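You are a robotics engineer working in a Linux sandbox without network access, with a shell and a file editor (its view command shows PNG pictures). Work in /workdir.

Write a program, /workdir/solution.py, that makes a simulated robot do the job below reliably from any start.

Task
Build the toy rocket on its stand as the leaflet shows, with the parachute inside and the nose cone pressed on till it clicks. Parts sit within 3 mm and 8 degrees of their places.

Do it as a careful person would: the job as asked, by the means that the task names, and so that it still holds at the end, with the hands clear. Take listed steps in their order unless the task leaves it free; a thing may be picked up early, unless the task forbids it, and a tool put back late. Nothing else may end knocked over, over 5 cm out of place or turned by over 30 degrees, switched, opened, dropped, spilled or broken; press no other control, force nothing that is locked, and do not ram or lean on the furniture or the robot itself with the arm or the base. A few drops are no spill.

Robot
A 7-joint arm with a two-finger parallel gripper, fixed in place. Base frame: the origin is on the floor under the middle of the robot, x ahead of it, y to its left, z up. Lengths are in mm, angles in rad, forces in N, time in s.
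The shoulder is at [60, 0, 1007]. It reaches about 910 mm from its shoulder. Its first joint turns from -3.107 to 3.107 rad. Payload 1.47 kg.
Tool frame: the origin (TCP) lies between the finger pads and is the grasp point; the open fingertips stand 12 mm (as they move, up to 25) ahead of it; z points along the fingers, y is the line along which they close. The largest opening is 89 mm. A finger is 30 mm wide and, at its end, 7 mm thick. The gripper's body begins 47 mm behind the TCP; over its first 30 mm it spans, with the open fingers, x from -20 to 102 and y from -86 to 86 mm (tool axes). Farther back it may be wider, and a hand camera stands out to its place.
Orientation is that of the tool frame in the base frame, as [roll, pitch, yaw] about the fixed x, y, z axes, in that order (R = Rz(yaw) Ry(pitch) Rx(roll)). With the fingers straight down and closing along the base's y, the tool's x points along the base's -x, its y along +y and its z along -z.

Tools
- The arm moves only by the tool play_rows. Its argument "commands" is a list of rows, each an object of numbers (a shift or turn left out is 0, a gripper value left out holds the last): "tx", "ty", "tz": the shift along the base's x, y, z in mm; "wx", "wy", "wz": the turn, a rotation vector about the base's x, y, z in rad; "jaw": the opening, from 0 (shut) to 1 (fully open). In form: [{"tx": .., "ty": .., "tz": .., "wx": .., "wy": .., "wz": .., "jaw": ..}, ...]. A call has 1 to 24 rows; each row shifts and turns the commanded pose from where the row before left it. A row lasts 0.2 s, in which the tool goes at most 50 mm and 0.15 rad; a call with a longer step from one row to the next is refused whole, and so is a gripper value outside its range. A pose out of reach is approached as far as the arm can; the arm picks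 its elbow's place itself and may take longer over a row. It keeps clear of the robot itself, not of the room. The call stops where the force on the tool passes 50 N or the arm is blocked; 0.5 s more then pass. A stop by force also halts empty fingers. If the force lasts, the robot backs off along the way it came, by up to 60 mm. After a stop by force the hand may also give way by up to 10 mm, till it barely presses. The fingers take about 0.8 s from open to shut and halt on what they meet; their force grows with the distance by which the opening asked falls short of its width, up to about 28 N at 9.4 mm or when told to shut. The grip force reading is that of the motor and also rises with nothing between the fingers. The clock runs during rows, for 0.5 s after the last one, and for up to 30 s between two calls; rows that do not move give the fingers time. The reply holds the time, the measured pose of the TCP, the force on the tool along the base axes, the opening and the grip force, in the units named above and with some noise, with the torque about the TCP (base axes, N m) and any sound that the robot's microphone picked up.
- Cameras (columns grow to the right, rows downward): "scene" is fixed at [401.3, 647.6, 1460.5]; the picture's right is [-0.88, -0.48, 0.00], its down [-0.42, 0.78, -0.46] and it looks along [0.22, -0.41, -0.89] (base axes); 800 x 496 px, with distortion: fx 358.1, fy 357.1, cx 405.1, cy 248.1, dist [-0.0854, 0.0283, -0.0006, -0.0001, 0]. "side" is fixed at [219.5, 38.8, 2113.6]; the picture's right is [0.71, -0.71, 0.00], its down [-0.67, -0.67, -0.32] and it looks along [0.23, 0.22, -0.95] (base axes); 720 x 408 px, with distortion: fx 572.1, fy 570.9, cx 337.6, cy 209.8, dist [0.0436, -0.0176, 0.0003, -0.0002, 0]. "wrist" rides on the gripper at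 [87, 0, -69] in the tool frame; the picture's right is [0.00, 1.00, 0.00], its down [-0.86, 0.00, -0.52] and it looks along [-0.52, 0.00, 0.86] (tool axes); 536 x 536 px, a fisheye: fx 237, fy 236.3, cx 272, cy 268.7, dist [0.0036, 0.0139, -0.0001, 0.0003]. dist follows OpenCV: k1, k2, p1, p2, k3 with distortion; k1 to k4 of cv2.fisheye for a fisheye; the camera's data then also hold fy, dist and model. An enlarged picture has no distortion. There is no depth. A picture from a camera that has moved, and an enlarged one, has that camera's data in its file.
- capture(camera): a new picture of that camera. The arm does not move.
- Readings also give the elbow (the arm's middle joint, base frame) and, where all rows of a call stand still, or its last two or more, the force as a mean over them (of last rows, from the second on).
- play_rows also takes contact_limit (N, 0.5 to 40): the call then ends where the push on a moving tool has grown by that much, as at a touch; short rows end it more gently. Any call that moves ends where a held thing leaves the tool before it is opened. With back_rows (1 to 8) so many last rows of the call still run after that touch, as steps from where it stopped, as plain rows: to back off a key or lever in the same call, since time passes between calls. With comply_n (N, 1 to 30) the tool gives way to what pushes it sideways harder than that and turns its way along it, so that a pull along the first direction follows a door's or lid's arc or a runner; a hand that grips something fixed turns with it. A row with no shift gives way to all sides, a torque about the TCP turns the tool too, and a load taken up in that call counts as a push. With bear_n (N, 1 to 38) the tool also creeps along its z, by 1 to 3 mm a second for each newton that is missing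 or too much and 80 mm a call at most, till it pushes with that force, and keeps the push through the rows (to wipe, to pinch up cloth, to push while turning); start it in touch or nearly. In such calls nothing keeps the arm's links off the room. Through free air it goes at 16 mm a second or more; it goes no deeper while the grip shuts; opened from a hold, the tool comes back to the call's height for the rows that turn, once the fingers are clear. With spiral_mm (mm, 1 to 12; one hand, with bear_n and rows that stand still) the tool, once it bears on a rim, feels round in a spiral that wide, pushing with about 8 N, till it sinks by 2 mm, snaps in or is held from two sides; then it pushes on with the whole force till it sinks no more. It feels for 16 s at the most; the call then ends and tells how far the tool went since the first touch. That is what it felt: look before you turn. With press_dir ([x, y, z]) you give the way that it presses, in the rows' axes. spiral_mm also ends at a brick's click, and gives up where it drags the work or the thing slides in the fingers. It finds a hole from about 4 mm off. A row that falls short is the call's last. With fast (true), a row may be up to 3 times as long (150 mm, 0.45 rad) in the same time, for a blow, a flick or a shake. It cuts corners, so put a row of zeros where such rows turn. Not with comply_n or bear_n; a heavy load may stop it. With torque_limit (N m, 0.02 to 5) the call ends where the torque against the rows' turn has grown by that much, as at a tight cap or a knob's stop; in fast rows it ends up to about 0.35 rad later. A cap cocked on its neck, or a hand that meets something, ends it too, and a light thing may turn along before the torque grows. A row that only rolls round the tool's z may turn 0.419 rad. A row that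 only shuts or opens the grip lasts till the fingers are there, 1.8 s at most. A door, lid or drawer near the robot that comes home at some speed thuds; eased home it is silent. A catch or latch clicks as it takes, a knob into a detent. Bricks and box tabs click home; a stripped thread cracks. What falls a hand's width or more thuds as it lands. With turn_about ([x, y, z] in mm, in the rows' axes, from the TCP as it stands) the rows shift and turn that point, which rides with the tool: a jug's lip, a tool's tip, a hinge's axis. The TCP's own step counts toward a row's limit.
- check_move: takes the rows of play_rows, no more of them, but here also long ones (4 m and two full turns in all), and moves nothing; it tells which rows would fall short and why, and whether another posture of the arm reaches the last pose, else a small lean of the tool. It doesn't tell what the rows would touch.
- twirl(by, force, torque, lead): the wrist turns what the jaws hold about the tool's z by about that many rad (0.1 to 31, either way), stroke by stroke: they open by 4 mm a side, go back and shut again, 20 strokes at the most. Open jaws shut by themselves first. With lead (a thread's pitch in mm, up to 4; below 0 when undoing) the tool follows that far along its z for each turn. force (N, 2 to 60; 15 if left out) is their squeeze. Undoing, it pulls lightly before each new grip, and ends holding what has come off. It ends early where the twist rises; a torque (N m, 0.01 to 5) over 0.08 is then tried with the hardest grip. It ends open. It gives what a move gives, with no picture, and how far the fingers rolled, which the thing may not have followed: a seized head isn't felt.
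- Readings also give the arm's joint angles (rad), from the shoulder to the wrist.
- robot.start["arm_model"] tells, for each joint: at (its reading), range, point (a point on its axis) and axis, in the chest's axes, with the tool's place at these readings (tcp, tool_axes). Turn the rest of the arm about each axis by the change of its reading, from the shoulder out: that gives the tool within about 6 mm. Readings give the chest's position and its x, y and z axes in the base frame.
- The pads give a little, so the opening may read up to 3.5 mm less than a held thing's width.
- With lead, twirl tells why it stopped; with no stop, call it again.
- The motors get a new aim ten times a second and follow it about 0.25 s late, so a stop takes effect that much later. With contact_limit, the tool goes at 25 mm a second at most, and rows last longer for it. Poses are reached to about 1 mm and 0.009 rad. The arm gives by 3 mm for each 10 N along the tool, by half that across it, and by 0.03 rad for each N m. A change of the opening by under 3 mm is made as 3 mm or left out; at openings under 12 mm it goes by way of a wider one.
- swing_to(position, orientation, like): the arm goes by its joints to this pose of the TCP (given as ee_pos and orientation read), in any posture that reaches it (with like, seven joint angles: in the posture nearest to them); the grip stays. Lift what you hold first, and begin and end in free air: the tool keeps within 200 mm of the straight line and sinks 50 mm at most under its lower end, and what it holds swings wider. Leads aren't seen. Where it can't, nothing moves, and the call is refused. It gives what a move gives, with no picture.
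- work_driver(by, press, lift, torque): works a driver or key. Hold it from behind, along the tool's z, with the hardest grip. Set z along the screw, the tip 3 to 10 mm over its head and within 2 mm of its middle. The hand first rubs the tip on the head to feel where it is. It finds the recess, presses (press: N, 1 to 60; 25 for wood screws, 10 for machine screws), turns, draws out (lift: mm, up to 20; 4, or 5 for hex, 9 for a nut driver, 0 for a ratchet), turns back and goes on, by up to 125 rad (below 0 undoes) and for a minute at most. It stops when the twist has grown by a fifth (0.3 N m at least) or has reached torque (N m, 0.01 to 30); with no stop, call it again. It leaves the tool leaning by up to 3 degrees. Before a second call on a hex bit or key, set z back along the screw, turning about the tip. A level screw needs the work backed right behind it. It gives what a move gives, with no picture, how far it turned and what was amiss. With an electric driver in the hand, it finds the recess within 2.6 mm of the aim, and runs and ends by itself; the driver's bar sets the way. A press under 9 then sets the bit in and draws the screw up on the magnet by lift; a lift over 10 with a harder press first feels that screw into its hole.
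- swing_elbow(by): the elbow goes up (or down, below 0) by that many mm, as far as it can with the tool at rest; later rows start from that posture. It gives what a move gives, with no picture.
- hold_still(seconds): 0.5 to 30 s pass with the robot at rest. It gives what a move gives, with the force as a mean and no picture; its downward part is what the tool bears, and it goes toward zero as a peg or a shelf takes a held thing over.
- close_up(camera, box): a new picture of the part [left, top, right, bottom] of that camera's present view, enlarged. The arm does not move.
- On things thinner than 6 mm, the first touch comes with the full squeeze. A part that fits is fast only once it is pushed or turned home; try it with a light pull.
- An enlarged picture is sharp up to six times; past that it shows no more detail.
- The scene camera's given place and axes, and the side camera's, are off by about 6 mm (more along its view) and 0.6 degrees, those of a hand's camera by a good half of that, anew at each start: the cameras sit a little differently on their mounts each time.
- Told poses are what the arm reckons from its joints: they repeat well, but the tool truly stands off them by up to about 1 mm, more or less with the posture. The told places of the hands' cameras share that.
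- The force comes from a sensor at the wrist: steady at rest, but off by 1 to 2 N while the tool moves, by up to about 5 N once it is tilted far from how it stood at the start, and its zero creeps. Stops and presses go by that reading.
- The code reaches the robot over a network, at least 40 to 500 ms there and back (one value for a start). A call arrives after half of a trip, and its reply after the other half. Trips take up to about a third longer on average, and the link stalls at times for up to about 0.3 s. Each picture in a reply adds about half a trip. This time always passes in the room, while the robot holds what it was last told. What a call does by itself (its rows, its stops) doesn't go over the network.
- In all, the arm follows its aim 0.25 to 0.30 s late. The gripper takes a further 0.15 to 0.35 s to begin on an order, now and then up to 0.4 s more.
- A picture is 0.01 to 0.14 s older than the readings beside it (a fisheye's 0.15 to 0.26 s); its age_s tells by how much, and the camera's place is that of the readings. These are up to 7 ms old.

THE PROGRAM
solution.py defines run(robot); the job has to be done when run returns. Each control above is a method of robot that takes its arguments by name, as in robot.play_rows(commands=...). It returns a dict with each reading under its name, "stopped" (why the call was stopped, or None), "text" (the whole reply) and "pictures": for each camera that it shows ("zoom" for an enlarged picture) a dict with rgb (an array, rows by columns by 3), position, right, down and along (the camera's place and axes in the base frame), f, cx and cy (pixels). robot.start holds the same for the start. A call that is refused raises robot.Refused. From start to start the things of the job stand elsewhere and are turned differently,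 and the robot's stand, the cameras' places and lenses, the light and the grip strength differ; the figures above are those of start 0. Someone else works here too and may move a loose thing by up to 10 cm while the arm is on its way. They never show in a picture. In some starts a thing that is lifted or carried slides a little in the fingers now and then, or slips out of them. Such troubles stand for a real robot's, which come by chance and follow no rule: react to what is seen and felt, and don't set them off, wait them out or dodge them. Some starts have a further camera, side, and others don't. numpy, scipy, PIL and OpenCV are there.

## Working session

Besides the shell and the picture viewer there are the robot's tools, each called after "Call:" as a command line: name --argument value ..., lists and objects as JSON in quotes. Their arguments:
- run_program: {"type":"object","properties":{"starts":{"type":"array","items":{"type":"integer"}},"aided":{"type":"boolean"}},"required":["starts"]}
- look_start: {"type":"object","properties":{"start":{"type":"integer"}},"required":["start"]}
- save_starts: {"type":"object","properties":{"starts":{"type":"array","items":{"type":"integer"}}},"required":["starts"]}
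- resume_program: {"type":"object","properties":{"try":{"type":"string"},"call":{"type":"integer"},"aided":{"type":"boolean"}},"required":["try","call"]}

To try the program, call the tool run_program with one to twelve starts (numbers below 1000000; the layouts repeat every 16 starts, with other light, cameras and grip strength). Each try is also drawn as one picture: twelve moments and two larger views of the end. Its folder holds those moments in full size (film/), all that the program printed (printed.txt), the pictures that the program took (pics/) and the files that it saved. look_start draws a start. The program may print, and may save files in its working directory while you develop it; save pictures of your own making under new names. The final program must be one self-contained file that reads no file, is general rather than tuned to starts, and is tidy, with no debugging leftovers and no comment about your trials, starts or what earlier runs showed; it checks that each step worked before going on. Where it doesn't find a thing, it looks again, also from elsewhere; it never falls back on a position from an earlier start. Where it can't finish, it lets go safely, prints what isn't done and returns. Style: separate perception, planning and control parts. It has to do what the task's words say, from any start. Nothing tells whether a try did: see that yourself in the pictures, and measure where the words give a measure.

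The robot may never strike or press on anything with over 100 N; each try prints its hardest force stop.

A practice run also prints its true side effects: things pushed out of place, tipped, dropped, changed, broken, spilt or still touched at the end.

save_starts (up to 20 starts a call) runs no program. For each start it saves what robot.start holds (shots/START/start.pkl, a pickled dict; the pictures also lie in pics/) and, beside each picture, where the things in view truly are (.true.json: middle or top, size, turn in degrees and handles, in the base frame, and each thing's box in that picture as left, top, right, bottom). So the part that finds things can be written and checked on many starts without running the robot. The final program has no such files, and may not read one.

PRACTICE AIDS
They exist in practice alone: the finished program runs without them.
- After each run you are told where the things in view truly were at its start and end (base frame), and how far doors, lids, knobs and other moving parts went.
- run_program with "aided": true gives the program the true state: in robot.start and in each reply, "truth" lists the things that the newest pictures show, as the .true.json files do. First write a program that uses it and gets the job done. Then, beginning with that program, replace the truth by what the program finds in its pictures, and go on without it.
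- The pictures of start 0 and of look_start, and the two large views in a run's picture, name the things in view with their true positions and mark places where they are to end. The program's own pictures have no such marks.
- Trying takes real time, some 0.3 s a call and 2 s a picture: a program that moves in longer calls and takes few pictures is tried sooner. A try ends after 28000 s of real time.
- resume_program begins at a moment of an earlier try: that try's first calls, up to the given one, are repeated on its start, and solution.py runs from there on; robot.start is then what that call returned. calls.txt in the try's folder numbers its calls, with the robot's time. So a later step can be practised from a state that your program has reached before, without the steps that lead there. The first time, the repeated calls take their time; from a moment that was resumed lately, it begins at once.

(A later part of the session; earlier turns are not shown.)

View /workdir/view/scene0.png

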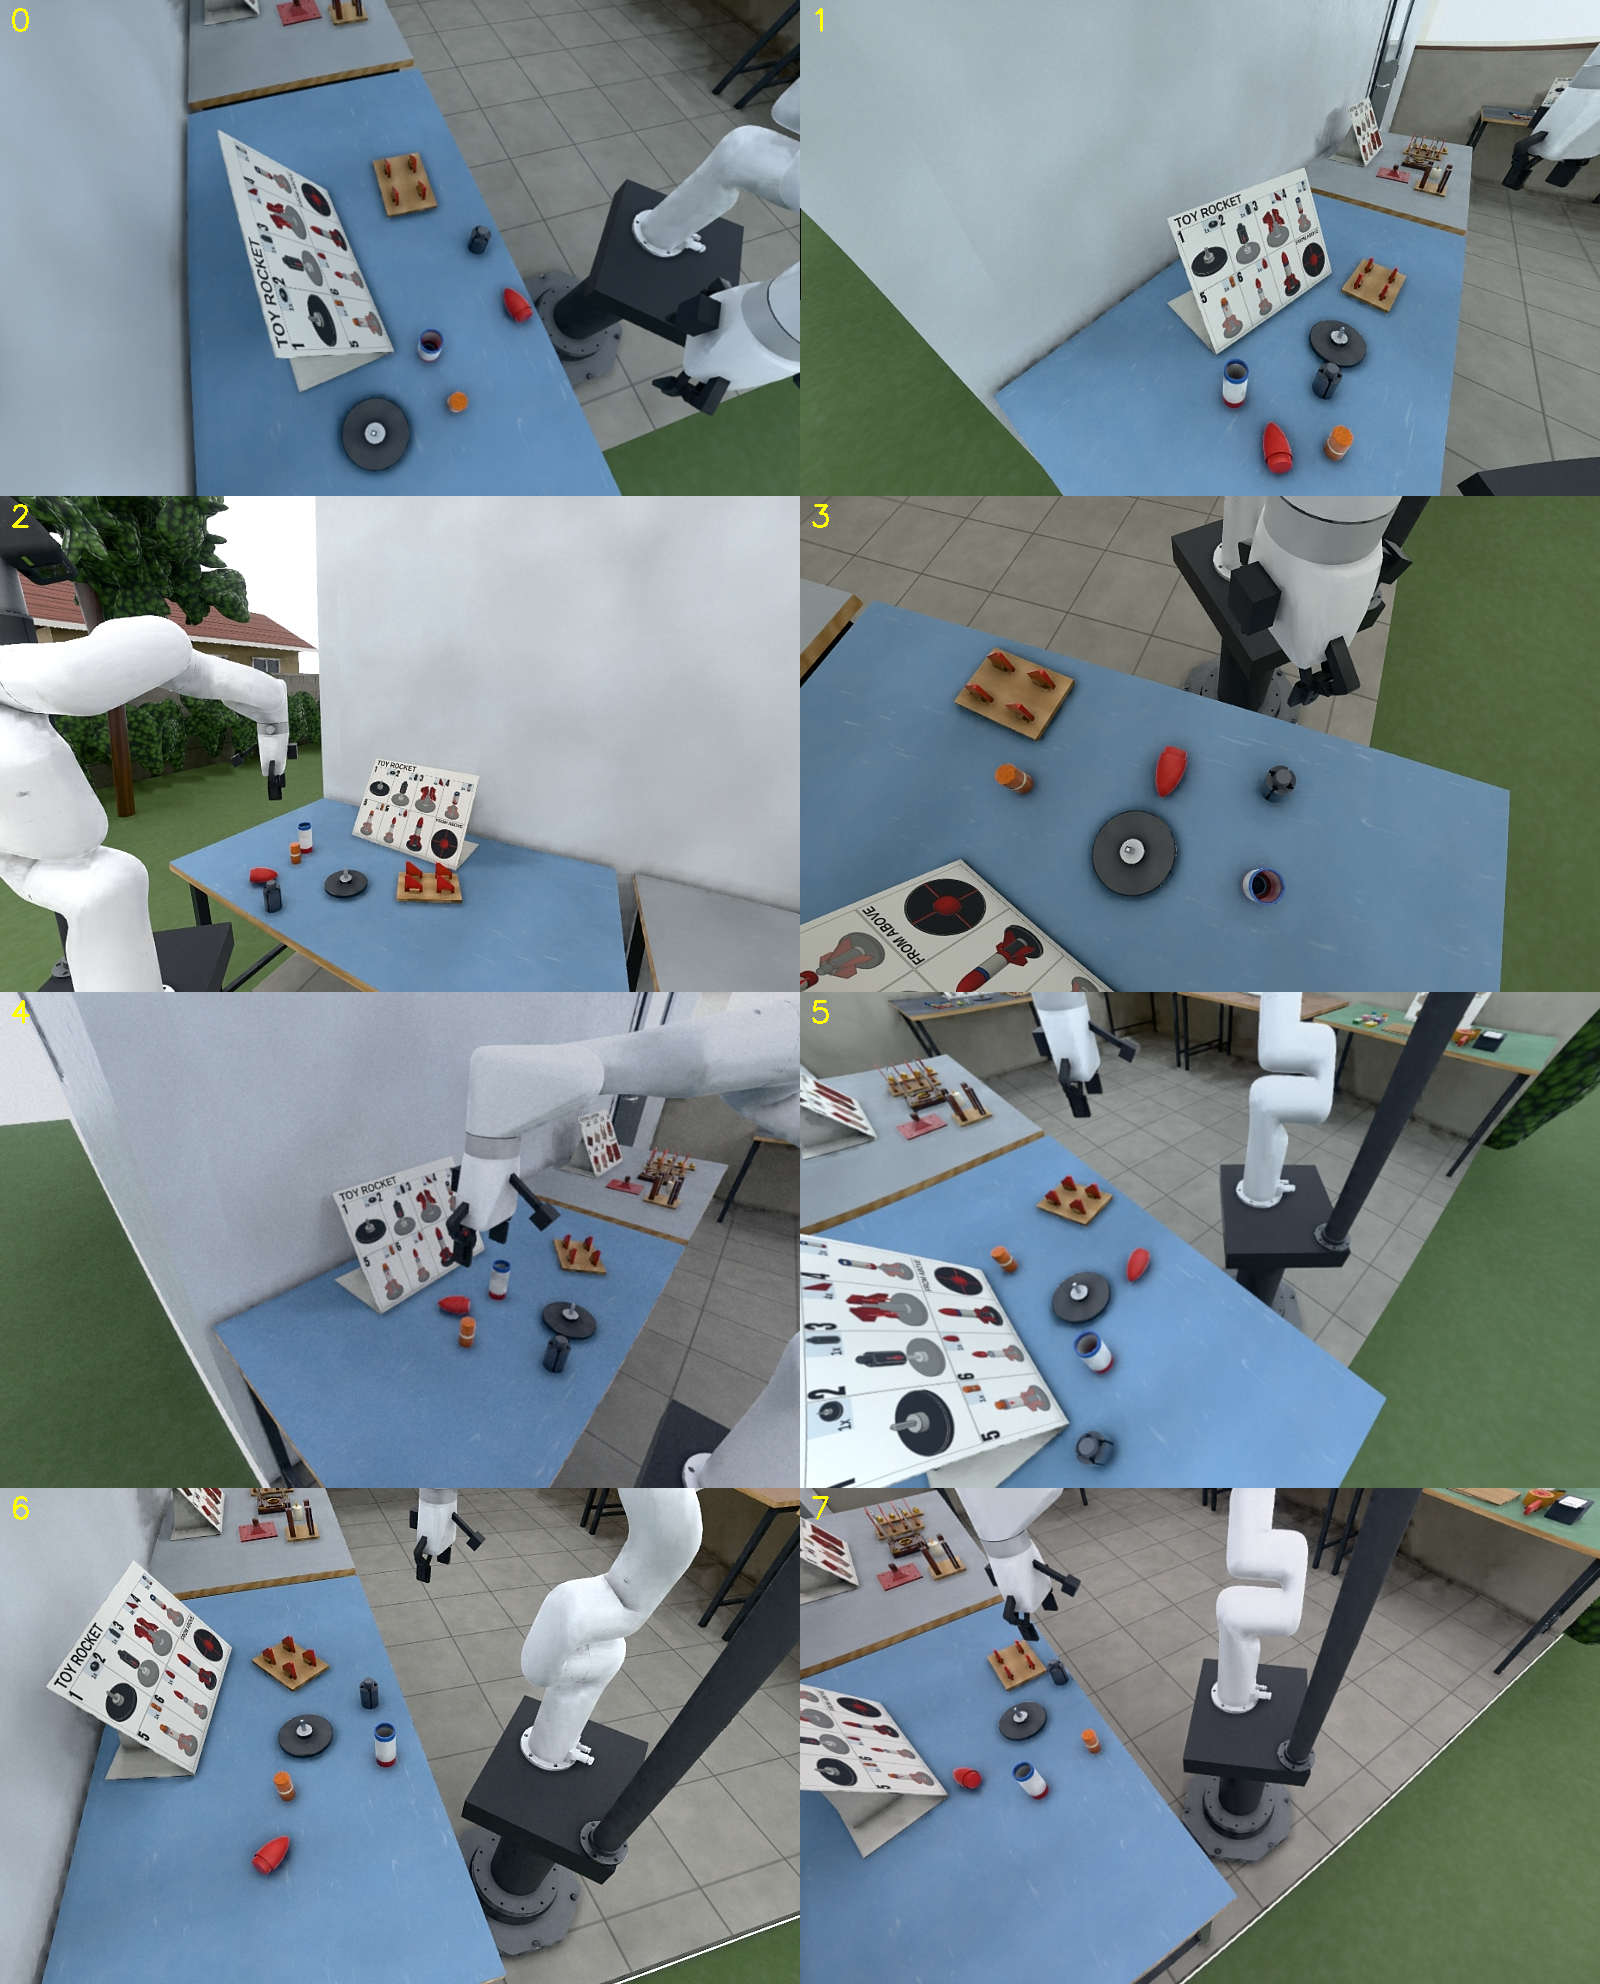

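View /workdir/view/scene1.png

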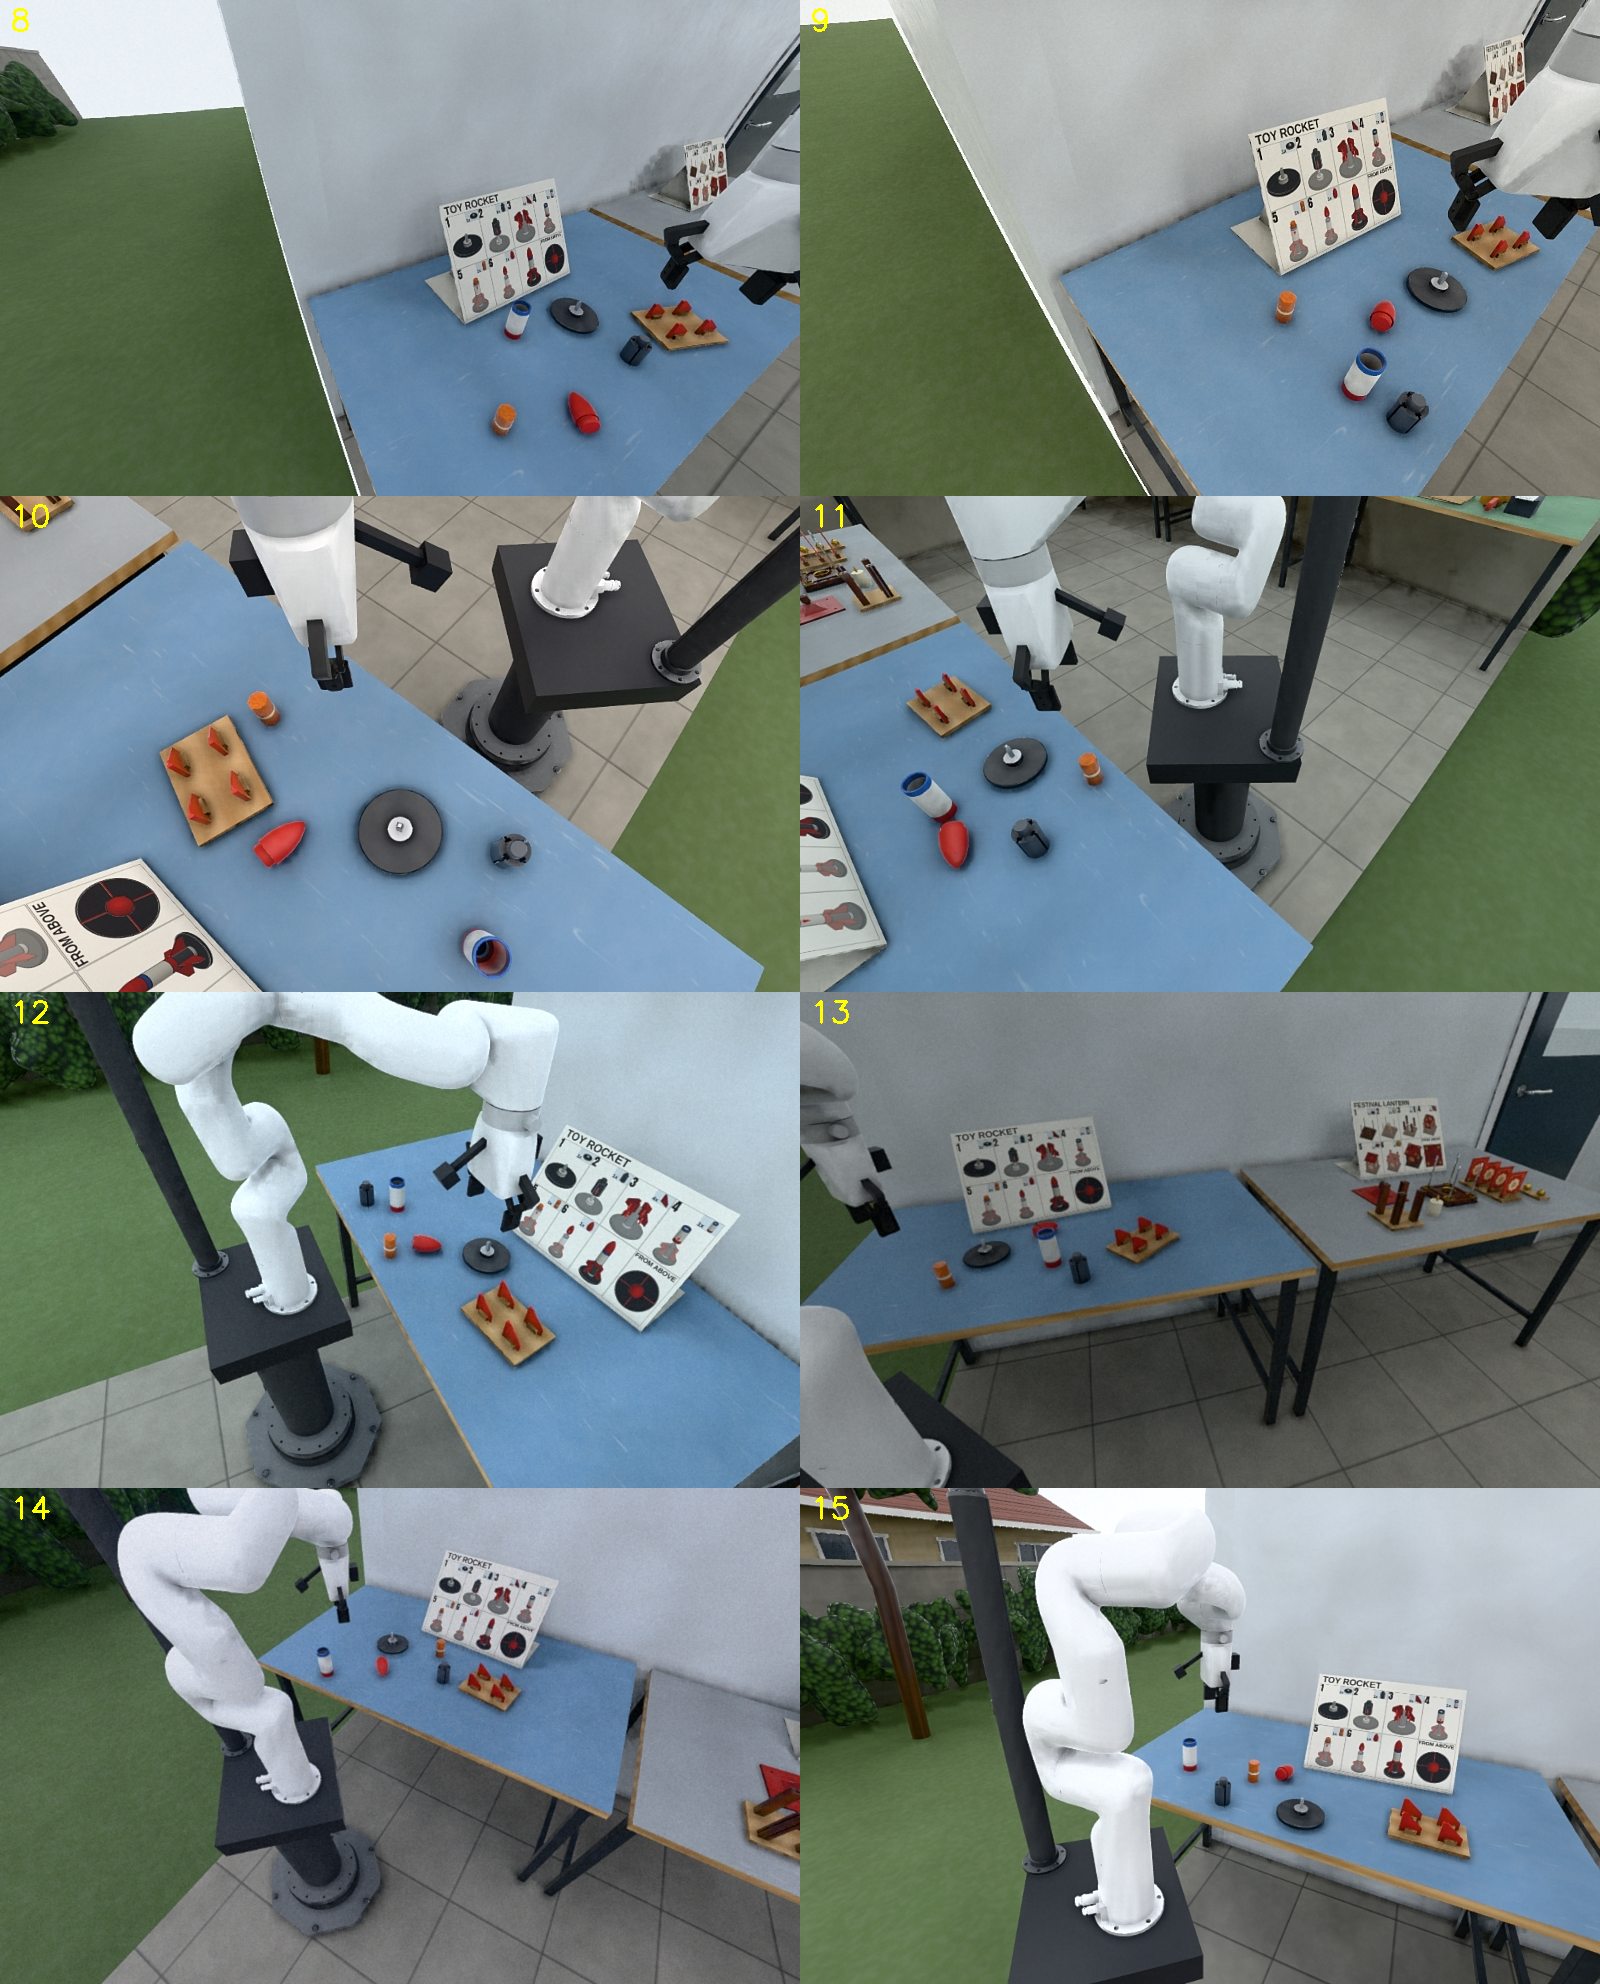

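```bash
cd /workdir; cat > solution.py <<'EOF'
import numpy as np, cv2, pickle
def run(robot):
    print(robot.start.keys())
    print(robot.start.get('truth'))
    def cu(cam, box, name):
        r = robot.close_up(camera=cam, box=box)
        p = r['pictures']['zoom']
        print(name, {k:(v if k!='rgb' else v.shape) for k,v in p.items()}, r['t'])
        cv2.imwrite(name+'.png', p['rgb'][:,:,::-1])
    cu('side',[245,45,450,185],'leaf_all')
    cu('side',[255,65,355,130],'leaf_a')
    cu('side',[340,55,445,125],'leaf_b')
    cu('side',[260,115,360,180],'leaf_c')
    cu('side',[345,110,445,175],'leaf_d')
    cu('scene',[335,390,415,475],'stand')
    cu('scene',[455,215,505,265],'tail')
    cu('scene',[365,145,445,220],'fins')
    cu('scene',[405,320,455,370],'tube')
    cu('scene',[490,280,545,330],'nose')
    cu('wrist',[200,270,280,350],'nose_w')
    cu('wrist',[280,320,370,410],'tube_w')
    r=robot.capture(camera='wrist'); print(r['text'])
EOF
```

```text
(no output)
```

Call:
run_program --starts '[0]' --aided true

```text
start 0: the program crashed; ended at 0 s after 1 calls; force stops 0; side effects: none; picture: runs/002_start0/film.png
truly, at the start (base frame, mm): rocket stand middle [438.0, 677.0, 768.0], turned 8.0 degrees; tail section middle [432.0, 241.0, 776.0], turned -119.0 degrees; rocket fin middle [606.0, 178.0, 778.0], turned -47.0 degrees; rocket fin middle [653.0, 221.0, 778.0], turned -47.0 degrees; rocket fin middle [663.0, 116.0, 778.0], turned -47.0 degrees; rocket fin middle [710.0, 159.0, 778.0], turned -47.0 degrees; body tube middle [422.0, 502.0, 787.0], turned 139.0 degrees; rolled parachute middle [336.0, 565.0, 771.0], turned 167.0 degrees; nose cone middle [309.0, 334.0, 759.0], turned -97.0 degrees
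truly, at the end (base frame, mm): rocket stand middle [438.0, 677.0, 768.0], turned 8.0 degrees; tail section middle [432.0, 241.0, 776.0], turned -119.0 degrees; rocket fin middle [606.0, 178.0, 778.0], turned -47.0 degrees; rocket fin middle [653.0, 221.0, 778.0], turned -47.0 degrees; rocket fin middle [663.0, 116.0, 778.0], turned -47.0 degrees; rocket fin middle [710.0, 159.0, 778.0], turned -47.0 degrees; body tube middle [422.0, 502.0, 787.0], turned 139.0 degrees; rolled parachute middle [336.0, 565.0, 771.0], turned 167.0 degrees; nose cone middle [309.0, 334.0, 759.0], turned -97.0 degrees
dict_keys(['stopped', 'text', 't', 'ee_pos', 'orientation', 'ft_force', 'ft_torque', 'width', 'finger_force', 'joint angles', 'elbow', 'chest position', 'chest axes', 'truth', 'pictures', 'arm_model'])
[{'name': 'rocket stand', 'centre': [438.0, 677.0, 768.0], 'size': [120.0, 120.0, 56.0], 'yaw': 8.0, 'tilt': 0, 'foot_top_z': [740.0, 796.0]}, {'name': 'tail section', 'centre': [432.0, 241.0, 776.0], 'size': [41.0, 41.0, 73.0], 'yaw': -119.0, 'tilt': 0, 'foot_top_z': [740.0, 813.0]}, {'name': 'rocket fin', 'centre': [606.0, 178.0, 778.0], 'size': [48.0, 8.0, 51.0], 'yaw': -47.0, 'tilt': 0, 'foot_top_z': [752.0, 803.0]}, {'name': 'rocket fin', 'centre': [653.0, 221.0, 778.0], 'size': [48.0, 8.0, 51.0], 'yaw': -47.0, 'tilt': 0, 'foot_top_z': [752.0, 803.0]}, {'name': 'rocket fin', 'centre': [663.0, 116.0, 778.0], 'size': [48.0, 8.0, 51.0], 'yaw': -47.0, 'tilt': 0, 'foot_top_z': [752.0, 803.0]}, {'name': 'rocket fin', 'centre': [710.0, 159.0, 778.0], 'size': [48.0, 8.0, 51.0], 'yaw': -47.0, 'tilt': 0, 'foot_top_z': [752.0, 803.0]}, {'name': 'body tube', 'centre': [422.0, 502.0, 787.0], 'size': [42.0, 42.0, 95.0], 'yaw': 139.0, 'tilt': 0, 'foot_top_z': [740.0, 835.0]}, {'name':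 'rolled parachute', 'centre': [336.0, 565.0, 771.0], 'size': [32.0, 32.0, 62.0], 'yaw': 167.0, 'tilt': 0, 'foot_top_z': [740.0, 802.0]}, {'name': 'nose cone', 'centre': [309.0, 334.0, 759.0], 'size': [42.0, 42.0, 74.0], 'yaw': -97.0, 'tilt': 100, 'foot_top_z': [728.0, 791.0]}]
Traceback (most recent call last):
  File "solution.py", line 10, in run
    cu('side',[245,45,450,185],'leaf_all')
    ~~^^^^^^^^^^^^^^^^^^^^^^^^^^^^^^^^^^^^
  File "solution.py", line 8, in cu
    print(name, {k:(v if k!='rgb' else v.shape) for k,v in p.items()}, r['t'])
                                                                       ~^^^^^
KeyError: 't'
```

```bash
cd /workdir; sed -i "s/, r\['t'\])/, r['text'])/; /print(robot.start/d" solution.py
```

```text
(no output)
```

Call:
run_program --starts '[0]'

```text
start 0: the program ran to its end; ended at 3 s after 13 calls; force stops 0; side effects: none; picture: runs/003_start0/film.png
truly, at the start (base frame, mm): rocket stand middle [438.0, 677.0, 768.0], turned 8.0 degrees; tail section middle [432.0, 241.0, 776.0], turned -119.0 degrees; rocket fin middle [606.0, 178.0, 778.0], turned -47.0 degrees; rocket fin middle [653.0, 221.0, 778.0], turned -47.0 degrees; rocket fin middle [663.0, 116.0, 778.0], turned -47.0 degrees; rocket fin middle [710.0, 159.0, 778.0], turned -47.0 degrees; body tube middle [422.0, 502.0, 787.0], turned 139.0 degrees; rolled parachute middle [336.0, 565.0, 771.0], turned 167.0 degrees; nose cone middle [309.0, 334.0, 759.0], turned -97.0 degrees
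truly, at the end (base frame, mm): rocket stand middle [438.0, 677.0, 768.0], turned 8.0 degrees; tail section middle [432.0, 241.0, 776.0], turned -119.0 degrees; rocket fin middle [606.0, 178.0, 778.0], turned -47.0 degrees; rocket fin middle [653.0, 221.0, 778.0], turned -47.0 degrees; rocket fin middle [663.0, 116.0, 778.0], turned -47.0 degrees; rocket fin middle [710.0, 159.0, 778.0], turned -47.0 degrees; body tube middle [422.0, 502.0, 787.0], turned 139.0 degrees; rolled parachute middle [336.0, 565.0, 771.0], turned 167.0 degrees; nose cone middle [309.0, 334.0, 759.0], turned -97.0 degrees
ts own
leaf_d {'position': array([ 219.5,   38.8, 2113.6]), 'right': array([ 0.7063, -0.7079,  0.    ]), 'down': array([-0.6712, -0.6697, -0.3178]), 'along': array([ 0.225 ,  0.2245, -0.9482]), 'f': 3618.3, 'cx': -2.6, 'cy': 631.8, 'age_s': 0.075, 'rgb': (411, 720, 3)} 6.32 times; it has an f, cx and cy of its own
stand {'position': array([ 401.3,  647.6, 1460.5]), 'right': array([-0.8784, -0.4778,  0.    ]), 'down': array([-0.424 ,  0.7795, -0.4611]), 'along': array([ 0.2203, -0.4051, -0.8873]), 'f': 1952.7, 'cx': 570.0, 'cy': -787.0, 'age_s': 0.113, 'rgb': (499, 800, 3)} 5.45 times; it has an f, cx and cy of its own
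tail {'position': array([ 401.3,  647.6, 1460.5]), 'right': array([-0.8784, -0.4778,  0.    ]), 'down': array([-0.424 ,  0.7795, -0.4611]), 'along': array([ 0.2203, -0.4051, -0.8873]), 'f': 3539.8, 'cx': -344.6, 'cy': 330.1, 'age_s': 0.067, 'rgb': (499, 800, 3)} 9.88 times; it has an f, cx and cy of its own
fins {'position': array([ 401.3,  647.6, 1460.5]), 'right': array([-0.8784, -0.4778,  0.    ]), 'down': array([-0.424 ,  0.7795, -0.4611]), 'along': array([ 0.2203, -0.4051, -0.8873]), 'f': 2351.8, 'cx': 400.8, 'cy': 684.3, 'age_s': 0.086, 'rgb': (499, 800, 3)} 6.57 times; it has an f, cx and cy of its own
tube {'position': array([ 401.3,  647.6, 1460.5]), 'right': array([-0.8784, -0.4778,  0.    ]), 'down': array([-0.424 ,  0.7795, -0.4611]), 'along': array([ 0.2203, -0.4051, -0.8873]), 'f': 3480.0, 'cx': 154.9, 'cy': -703.4, 'age_s': 0.116, 'rgb': (499, 800, 3)} 9.72 times; it has an f, cx and cy of its own
nose {'position': array([ 401.3,  647.6, 1460.5]), 'right': array([-0.8784, -0.4778,  0.    ]), 'down': array([-0.424 ,  0.7795, -0.4611]), 'along': array([ 0.2203, -0.4051, -0.8873]), 'f': 3474.1, 'cx': -705.0, 'cy': -312.4, 'age_s': 0.126, 'rgb': (499, 800, 3)} 9.70 times; it has an f, cx and cy of its own
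nose_w {'position': array([  36.1,  401.7, 1058.9]), 'right': array([-7.e-04,  1.e+00,  9.e-04]), 'down': array([8.558e-01, 1.000e-04, 5.174e-01]), 'along': array([ 0.5174,  0.0012, -0.8558]), 'f': 1470.2, 'cx': 481.8, 'cy': -8.1, 'age_s': 0.167, 'rgb': (536, 536, 3)} 6.20 times; it has an f, cx and cy of its own
tube_w {'position': array([  36. ,  401.6, 1058.9]), 'right': array([-8.e-04,  1.e+00,  9.e-04]), 'down': array([8.558e-01, 2.000e-04, 5.174e-01]), 'along': array([ 0.5174,  0.0012, -0.8558]), 'f': 1061.3, 'cx': -16.6, 'cy': -234.0, 'age_s': 0.167, 'rgb': (536, 536, 3)} 4.48 times; it has an f, cx and cy of its own
taken
```

```bash
cd /workdir; ls . runs/003_start0 runs/003_start0/*/; cat runs/003_start0/calls.txt
```

```text
.:
pics
runs
shots
solution.py
start0
view

runs/003_start0:
calls.txt
film
film.png
fins.png
leaf_a.png
leaf_all.png
leaf_b.png
leaf_c.png
leaf_d.png
nose.png
nose_w.png
pics
printed.txt
solution.py
stand.png
tail.png
tube.png
tube_w.png

runs/003_start0/film/:
00_0s.png
01_0s.png
02_0s.png
03_0s.png
04_0s.png
05_0s.png
06_3s.png
07_3s.png
08_3s.png
09_3s.png
10_3s.png
11_3s.png

runs/003_start0/pics/:
000_scene.json
000_scene.png
000_side.json
000_side.png
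000_wrist.json
000_wrist.png
001_zoom.json
001_zoom.png
002_zoom.json
002_zoom.png
003_zoom.json
003_zoom.png
004_zoom.json
004_zoom.png
005_zoom.json
005_zoom.png
006_zoom.json
006_zoom.png
007_zoom.json
007_zoom.png
008_zoom.json
008_zoom.png
009_zoom.json
009_zoom.png
010_zoom.json
010_zoom.png
011_zoom.json
011_zoom.png
012_zoom.json
012_zoom.png
013_wrist.json
013_wrist.png
1 0.1 s close_up
2 0.3 s close_up
3 0.6 s close_up
4 0.8 s close_up
5 1.0 s close_up
6 1.2 s close_up
7 1.4 s close_up
8 1.7 s close_up
9 1.9 s close_up
10 2.1 s close_up
11 2.3 s close_up
12 2.5 s close_up
13 2.8 s capture
```

```bash
cd /workdir/runs/003_start0; python3 -c "
import cv2,numpy as np
r=cv2.imread
cv2.imwrite('/workdir/view/leaf.png',np.vstack([np.hstack([r('leaf_a.png'),r('leaf_b.png')]),np.hstack([r('leaf_c.png'),r('leaf_d.png')])]))
cv2.imwrite('/workdir/view/parts.png',np.vstack([np.hstack([r('stand.png'),r('tail.png')]),np.hstack([r('fins.png'),r('tube.png')])]))
"
```

```text
(no output)
```

View /workdir/view/leaf.png

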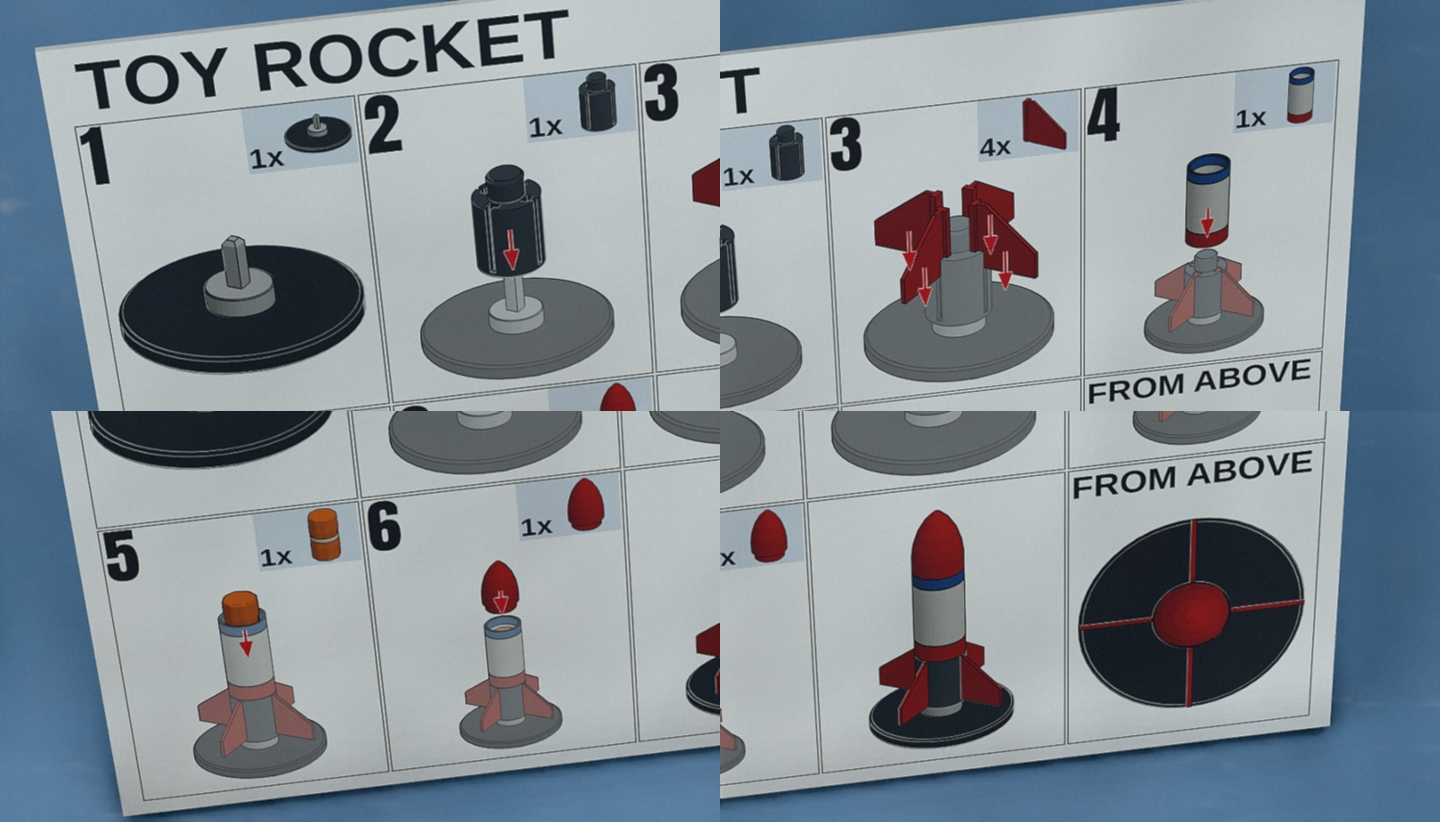

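View /workdir/view/parts.png

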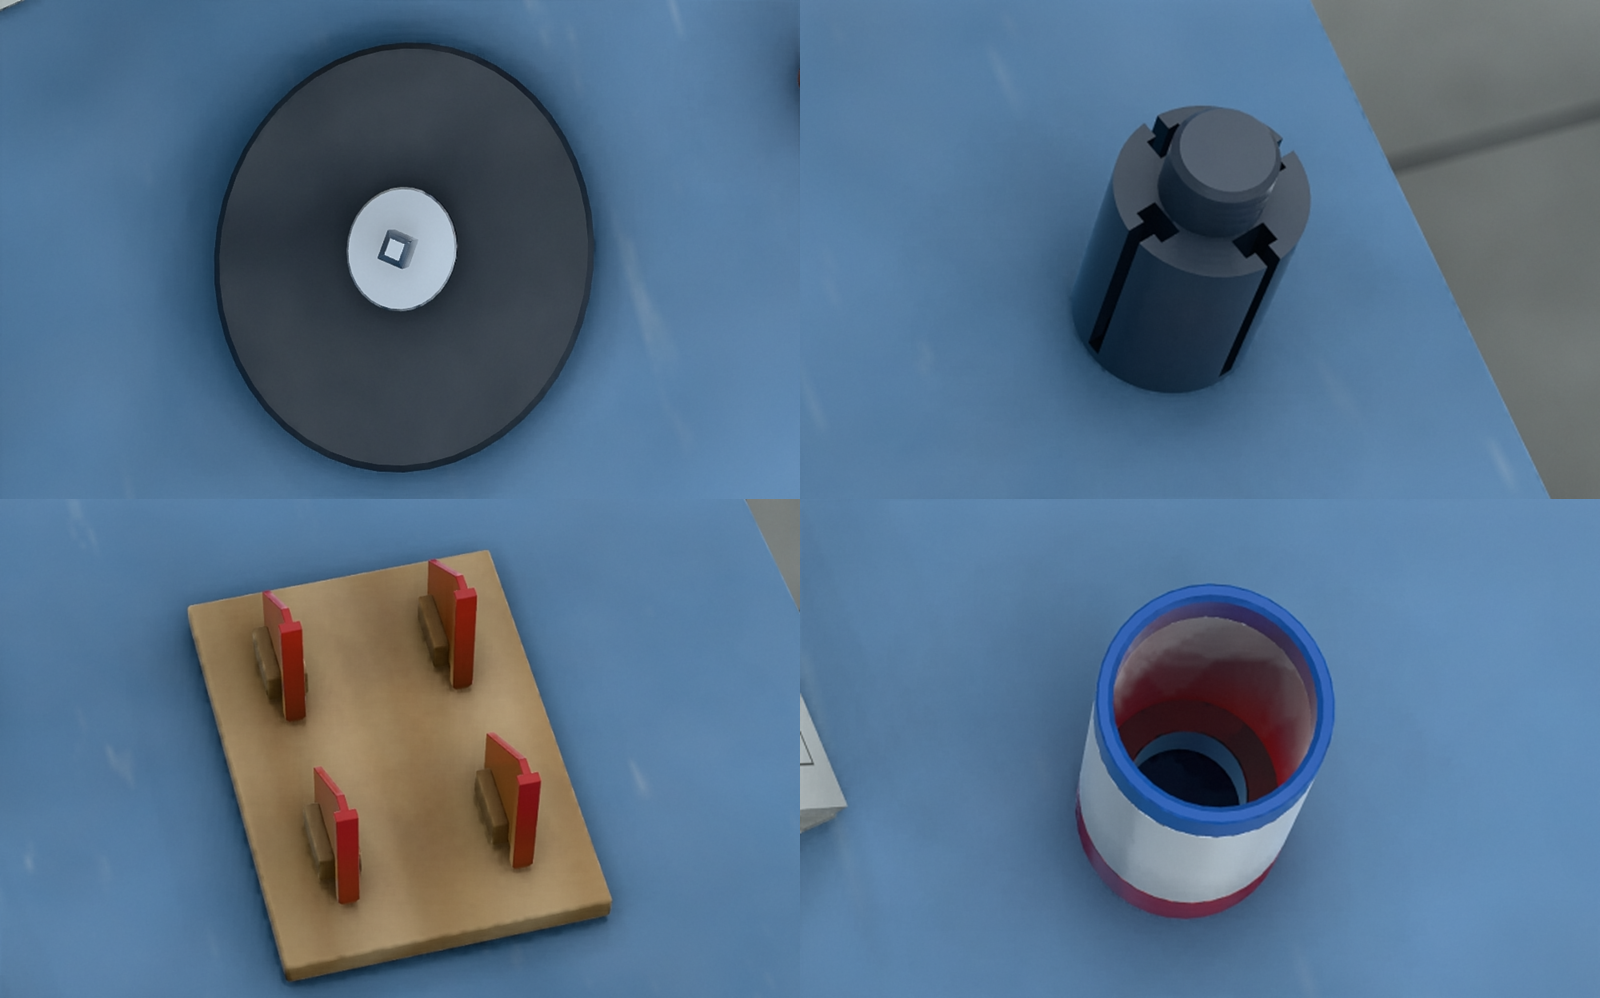

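```bash
cd /workdir; python3 -c "
import pickle,json
for i in range(16):
    s=pickle.load(open(f'shots/{i}/start.pkl','rb'))
    print(i,s['ee_pos'],s['joint angles'],s['elbow'])
"
cat > solution.py <<'EOF'
import numpy as np, cv2, pickle, time
from scipy.spatial.transform import Rotation as Rot
def run(robot):
    def show(r): print(r['text'].replace('\n',' | ')[:420], list(r.get('pictures',{}).keys()))
    t=time.time()
    r=robot.play_rows(commands=[{'tx':40}]*3); show(r); print(time.time()-t); t=time.time()
    r=robot.play_rows(commands=[{'tx':0}]); show(r); print(time.time()-t); t=time.time()
    r=robot.hold_still(seconds=0.5); show(r); print(time.time()-t); t=time.time()
    r=robot.check_move(commands=[{'wz':-2.0},{'wz':-2.0},{'wz':-2.0}]); print(r); print(time.time()-t); t=time.time()
    r=robot.check_move(commands=[{'wz':1.0},{'wz':1.0},{'wz':1.0}]); print(r); print(time.time()-t); t=time.time()
    r=robot.swing_to(position=[400,250,950],orientation=[3.1416,0,2.5]); show(r); print(time.time()-t); t=time.time()
    r=robot.close_up(camera='wrist',box=[222,219,322,319]); show(r); print(time.time()-t); t=time.time()
    r=robot.capture(camera='wrist'); show(r); print(time.time()-t); t=time.time()
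EOF
```

```text
0 [122.7, 402.5, 989.0] [1.388, -0.222, 0.026, 2.213, 0.007, 1.15, -1.731] [56.2, -13.2, 1303.9]
1 [487.8, -22.5, 1078.6] [1.482, -0.653, -1.121, 1.868, -0.579, 1.592, -2.697] [92.9, -163.0, 1253.8]
2 [276.8, 345.5, 1024.0] [1.014, -0.236, -0.003, 2.124, -0.002, 1.253, -2.131] [50.9, -14.8, 1304.0]
3 [240.5, 345.7, 981.8] [1.082, -0.276, 0.007, 2.283, 0.002, 1.134, -2.054] [46.0, -26.0, 1302.8]
4 [488.0, 69.4, 1018.4] [1.635, -0.59, -1.194, 2.023, -0.555, 1.391, -2.522] [118.1, -144.1, 1260.9]
5 [436.6, 73.8, 1045.7] [1.504, -0.717, -0.962, 2.105, -0.571, 1.511, -2.424] [92.0, -172.1, 1248.0]
6 [439.9, -151.7, 988.3] [-0.77, -0.232, 0.36, 2.208, 0.089, 1.15, 2.686] [59.0, 27.1, 1303.1]
7 [463.4, 95.5, 1017.1] [1.618, -0.621, -1.107, 2.086, -0.557, 1.396, -2.435] [113.9, -149.0, 1259.0]
8 [432.3, 176.6, 1054.9] [1.464, -0.379, -0.859, 2.019, -0.29, 1.386, -2.447] [91.1, -80.1, 1292.2]
9 [392.1, 362.2, 1076.9] [0.806, 0.045, 0.023, 1.674, 0.0, 1.424, -2.313] [103.9, 47.9, 1297.0]
10 [454.2, 252.1, 980.1] [0.567, -0.014, 0.002, 2.018, 0.0, 1.138, -2.573] [100.9, 25.8, 1300.9]
11 [253.7, 252.9, 983.0] [0.901, -0.536, 0.014, 2.489, 0.007, 1.187, -2.232] [-4.9, -81.0, 1285.9]
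12 [392.2, -245.8, 1066.3] [-0.688, -0.223, 0.045, 1.991, 0.01, 1.374, 2.496] [51.1, 11.0, 1304.1]
13 [257.1, 287.4, 995.2] [0.963, -0.429, 0.005, 2.375, 0.002, 1.199, -2.173] [17.1, -60.9, 1295.1]
14 [260.4, 364.0, 998.8] [1.072, -0.201, -0.005, 2.164, 0.0, 1.176, -2.073] [57.0, -6.1, 1304.8]
15 [333.2, 350.1, 998.0] [0.894, -0.103, 0.016, 2.065, 0.002, 1.182, -2.234] [73.1, 18.0, 1304.1]
```

Call:
run_program --starts '[0]'

```text
start 0: the program ran to its end; ended at 6 s after 8 calls; force stops 0; side effects: none; picture: runs/004_start0/film.png
truly, at the start (base frame, mm): rocket stand middle [438.0, 677.0, 768.0], turned 8.0 degrees; tail section middle [432.0, 241.0, 776.0], turned -119.0 degrees; rocket fin middle [606.0, 178.0, 778.0], turned -47.0 degrees; rocket fin middle [653.0, 221.0, 778.0], turned -47.0 degrees; rocket fin middle [663.0, 116.0, 778.0], turned -47.0 degrees; rocket fin middle [710.0, 159.0, 778.0], turned -47.0 degrees; body tube middle [422.0, 502.0, 787.0], turned 139.0 degrees; rolled parachute middle [336.0, 565.0, 771.0], turned 167.0 degrees; nose cone middle [309.0, 334.0, 759.0], turned -97.0 degrees
truly, at the end (base frame, mm): rocket stand middle [438.0, 677.0, 768.0], turned 8.0 degrees; tail section middle [432.0, 241.0, 776.0], turned -119.0 degrees; rocket fin middle [606.0, 178.0, 778.0], turned -47.0 degrees; rocket fin middle [653.0, 221.0, 778.0], turned -47.0 degrees; rocket fin middle [663.0, 116.0, 778.0], turned -47.0 degrees; rocket fin middle [710.0, 159.0, 778.0], turned -47.0 degrees; body tube middle [422.0, 502.0, 787.0], turned 139.0 degrees; rolled parachute middle [336.0, 565.0, 771.0], turned 167.0 degrees; nose cone middle [309.0, 334.0, 759.0], turned -97.0 degrees; fin holder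 middle [657.0, 170.0, 752.0], turned -47.0 degrees; leaflet middle [706.0, 481.0, 873.0], turned -38.0 degrees
[0.4, 0.0, -0.1] | ft_torque: [0.0, 0.06, 0.0] | width: 88.8 | finger_force: 0.1 | joint angles: [1.257, -0.105, -0.112, 2.091, -0.01, 1.155, -1.991] | elbow: [71.9, 18.2, 1304.0] | joints allow a turn about the tool's z of: [5.061, -1.047] | chest position: [-0.0, -0.1, 1007.0] | chest axes: [[1.0, 0.0, 0.0], [0.0, 1.0, 0.0], [0 []
0.9823043346405029
t: 2.2 | ee_pos: [242.9, 402.1, 989.2] | orientation: [3.142, 0.0, 3.141] | ft_force: [-0.1, -0.1, -0.4] | mean force: [-0.1, -0.1, -0.37] | ft_torque: [0.02, -0.01, -0.01] | width: 88.8 | finger_force: 0.1 | joint angles: [1.258, -0.106, -0.11, 2.094, -0.012, 1.154, -1.988] | elbow: [71.9, 18.2, 1304.0] | joints allow a turn about the tool's z of: [5.061, -1.047] | chest position: [-0.0, -0.1, 1007.0] | chest axes:  []
0.6165764331817627
t: 3.3 | ee_pos: [242.9, 402.1, 989.2] | orientation: [3.142, 0.0, 3.141] | ft_force: [0.0, -0.1, -0.4] | mean force: [-0.09, -0.1, -0.39] | ft_torque: [0.02, -0.01, 0.0] | width: 88.8 | finger_force: 0.0 | joint angles: [1.258, -0.106, -0.11, 2.094, -0.012, 1.154, -1.988] | elbow: [71.9, 18.2, 1304.0] | chest position: [-0.0, -0.1, 1007.0] | chest axes: [[1.0, 0.0, 0.0], [0.0, 1.0, 0.0], [0.0, 0.0, 1.0]] []
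0.6755549907684326
{'stopped': None, 'text': "would fall short: row 3 (row 3: the arm would meet the robot's body; short by 0.0 mm and 0.541 rad; another posture of the arm reaches the last pose)", 'would fall short': "row 3 (row 3: the arm would meet the robot's body; short by 0.0 mm and 0.541 rad; another posture of the arm reaches the last pose)", 'pictures': {}}
0.9755382537841797
{'stopped': None, 'text': 'would fall short: row 2, 3 (row 2: joint 1, 7 at its end (1 is at the shoulder); short by 2.0 mm and 0.052 rad; another posture of the arm reaches the last pose)', 'would fall short': 'row 2, 3 (row 2: joint 1, 7 at its end (1 is at the shoulder); short by 2.0 mm and 0.052 rad; another posture of the arm reaches the last pose)', 'pictures': {}}
0.4682910442352295
t: 5.6 | ee_pos: [399.5, 250.7, 950.6] | orientation: [-3.138, 0.002, 2.499] | ft_force: [-0.1, 0.1, -0.3] | ft_torque: [-0.01, -0.02, -0.01] | width: 88.8 | finger_force: 0.0 | joint angles: [0.97, -0.143, -0.321, 2.238, -0.056, 1.044, -1.819] | elbow: [78.0, -2.9, 1304.1] | chest position: [-0.0, -0.1, 1007.0] | chest axes: [[1.0, 0.0, 0.0], [0.0, 1.0, 0.0], [0.0, 0.0, 1.0]] []
1.352583885192871
5.19 times; it has an f, cx and cy of its own ['zoom']
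1.2050344944000244
taken ['wrist']
0.9231891632080078
```

```bash
cd /workdir; cat runs/004*/printed.txt; ls runs/004*/pics
```

```text
t: 1.3 | ee_pos: [243.9, 402.3, 989.5] | orientation: [3.142, -0.002, 3.141] | ft_force: [0.4, 0.0, -0.1] | ft_torque: [0.0, 0.06, 0.0] | width: 88.8 | finger_force: 0.1 | joint angles: [1.257, -0.105, -0.112, 2.091, -0.01, 1.155, -1.991] | elbow: [71.9, 18.2, 1304.0] | joints allow a turn about the tool's z of: [5.061, -1.047] | chest position: [-0.0, -0.1, 1007.0] | chest axes: [[1.0, 0.0, 0.0], [0.0, 1.0, 0.0], [0 []
0.9823043346405029
t: 2.2 | ee_pos: [242.9, 402.1, 989.2] | orientation: [3.142, 0.0, 3.141] | ft_force: [-0.1, -0.1, -0.4] | mean force: [-0.1, -0.1, -0.37] | ft_torque: [0.02, -0.01, -0.01] | width: 88.8 | finger_force: 0.1 | joint angles: [1.258, -0.106, -0.11, 2.094, -0.012, 1.154, -1.988] | elbow: [71.9, 18.2, 1304.0] | joints allow a turn about the tool's z of: [5.061, -1.047] | chest position: [-0.0, -0.1, 1007.0] | chest axes:  []
0.6165764331817627
t: 3.3 | ee_pos: [242.9, 402.1, 989.2] | orientation: [3.142, 0.0, 3.141] | ft_force: [0.0, -0.1, -0.4] | mean force: [-0.09, -0.1, -0.39] | ft_torque: [0.02, -0.01, 0.0] | width: 88.8 | finger_force: 0.0 | joint angles: [1.258, -0.106, -0.11, 2.094, -0.012, 1.154, -1.988] | elbow: [71.9, 18.2, 1304.0] | chest position: [-0.0, -0.1, 1007.0] | chest axes: [[1.0, 0.0, 0.0], [0.0, 1.0, 0.0], [0.0, 0.0, 1.0]] []
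0.6755549907684326
{'stopped': None, 'text': "would fall short: row 3 (row 3: the arm would meet the robot's body; short by 0.0 mm and 0.541 rad; another posture of the arm reaches the last pose)", 'would fall short': "row 3 (row 3: the arm would meet the robot's body; short by 0.0 mm and 0.541 rad; another posture of the arm reaches the last pose)", 'pictures': {}}
0.9755382537841797
{'stopped': None, 'text': 'would fall short: row 2, 3 (row 2: joint 1, 7 at its end (1 is at the shoulder); short by 2.0 mm and 0.052 rad; another posture of the arm reaches the last pose)', 'would fall short': 'row 2, 3 (row 2: joint 1, 7 at its end (1 is at the shoulder); short by 2.0 mm and 0.052 rad; another posture of the arm reaches the last pose)', 'pictures': {}}
0.4682910442352295
t: 5.6 | ee_pos: [399.5, 250.7, 950.6] | orientation: [-3.138, 0.002, 2.499] | ft_force: [-0.1, 0.1, -0.3] | ft_torque: [-0.01, -0.02, -0.01] | width: 88.8 | finger_force: 0.0 | joint angles: [0.97, -0.143, -0.321, 2.238, -0.056, 1.044, -1.819] | elbow: [78.0, -2.9, 1304.1] | chest position: [-0.0, -0.1, 1007.0] | chest axes: [[1.0, 0.0, 0.0], [0.0, 1.0, 0.0], [0.0, 0.0, 1.0]] []
1.352583885192871
5.19 times; it has an f, cx and cy of its own ['zoom']
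1.2050344944000244
taken ['wrist']
0.9231891632080078
000_scene.json
000_scene.png
000_side.json
000_side.png
000_wrist.json
000_wrist.png
008_zoom.json
008_zoom.png
009_wrist.json
009_wrist.png
```

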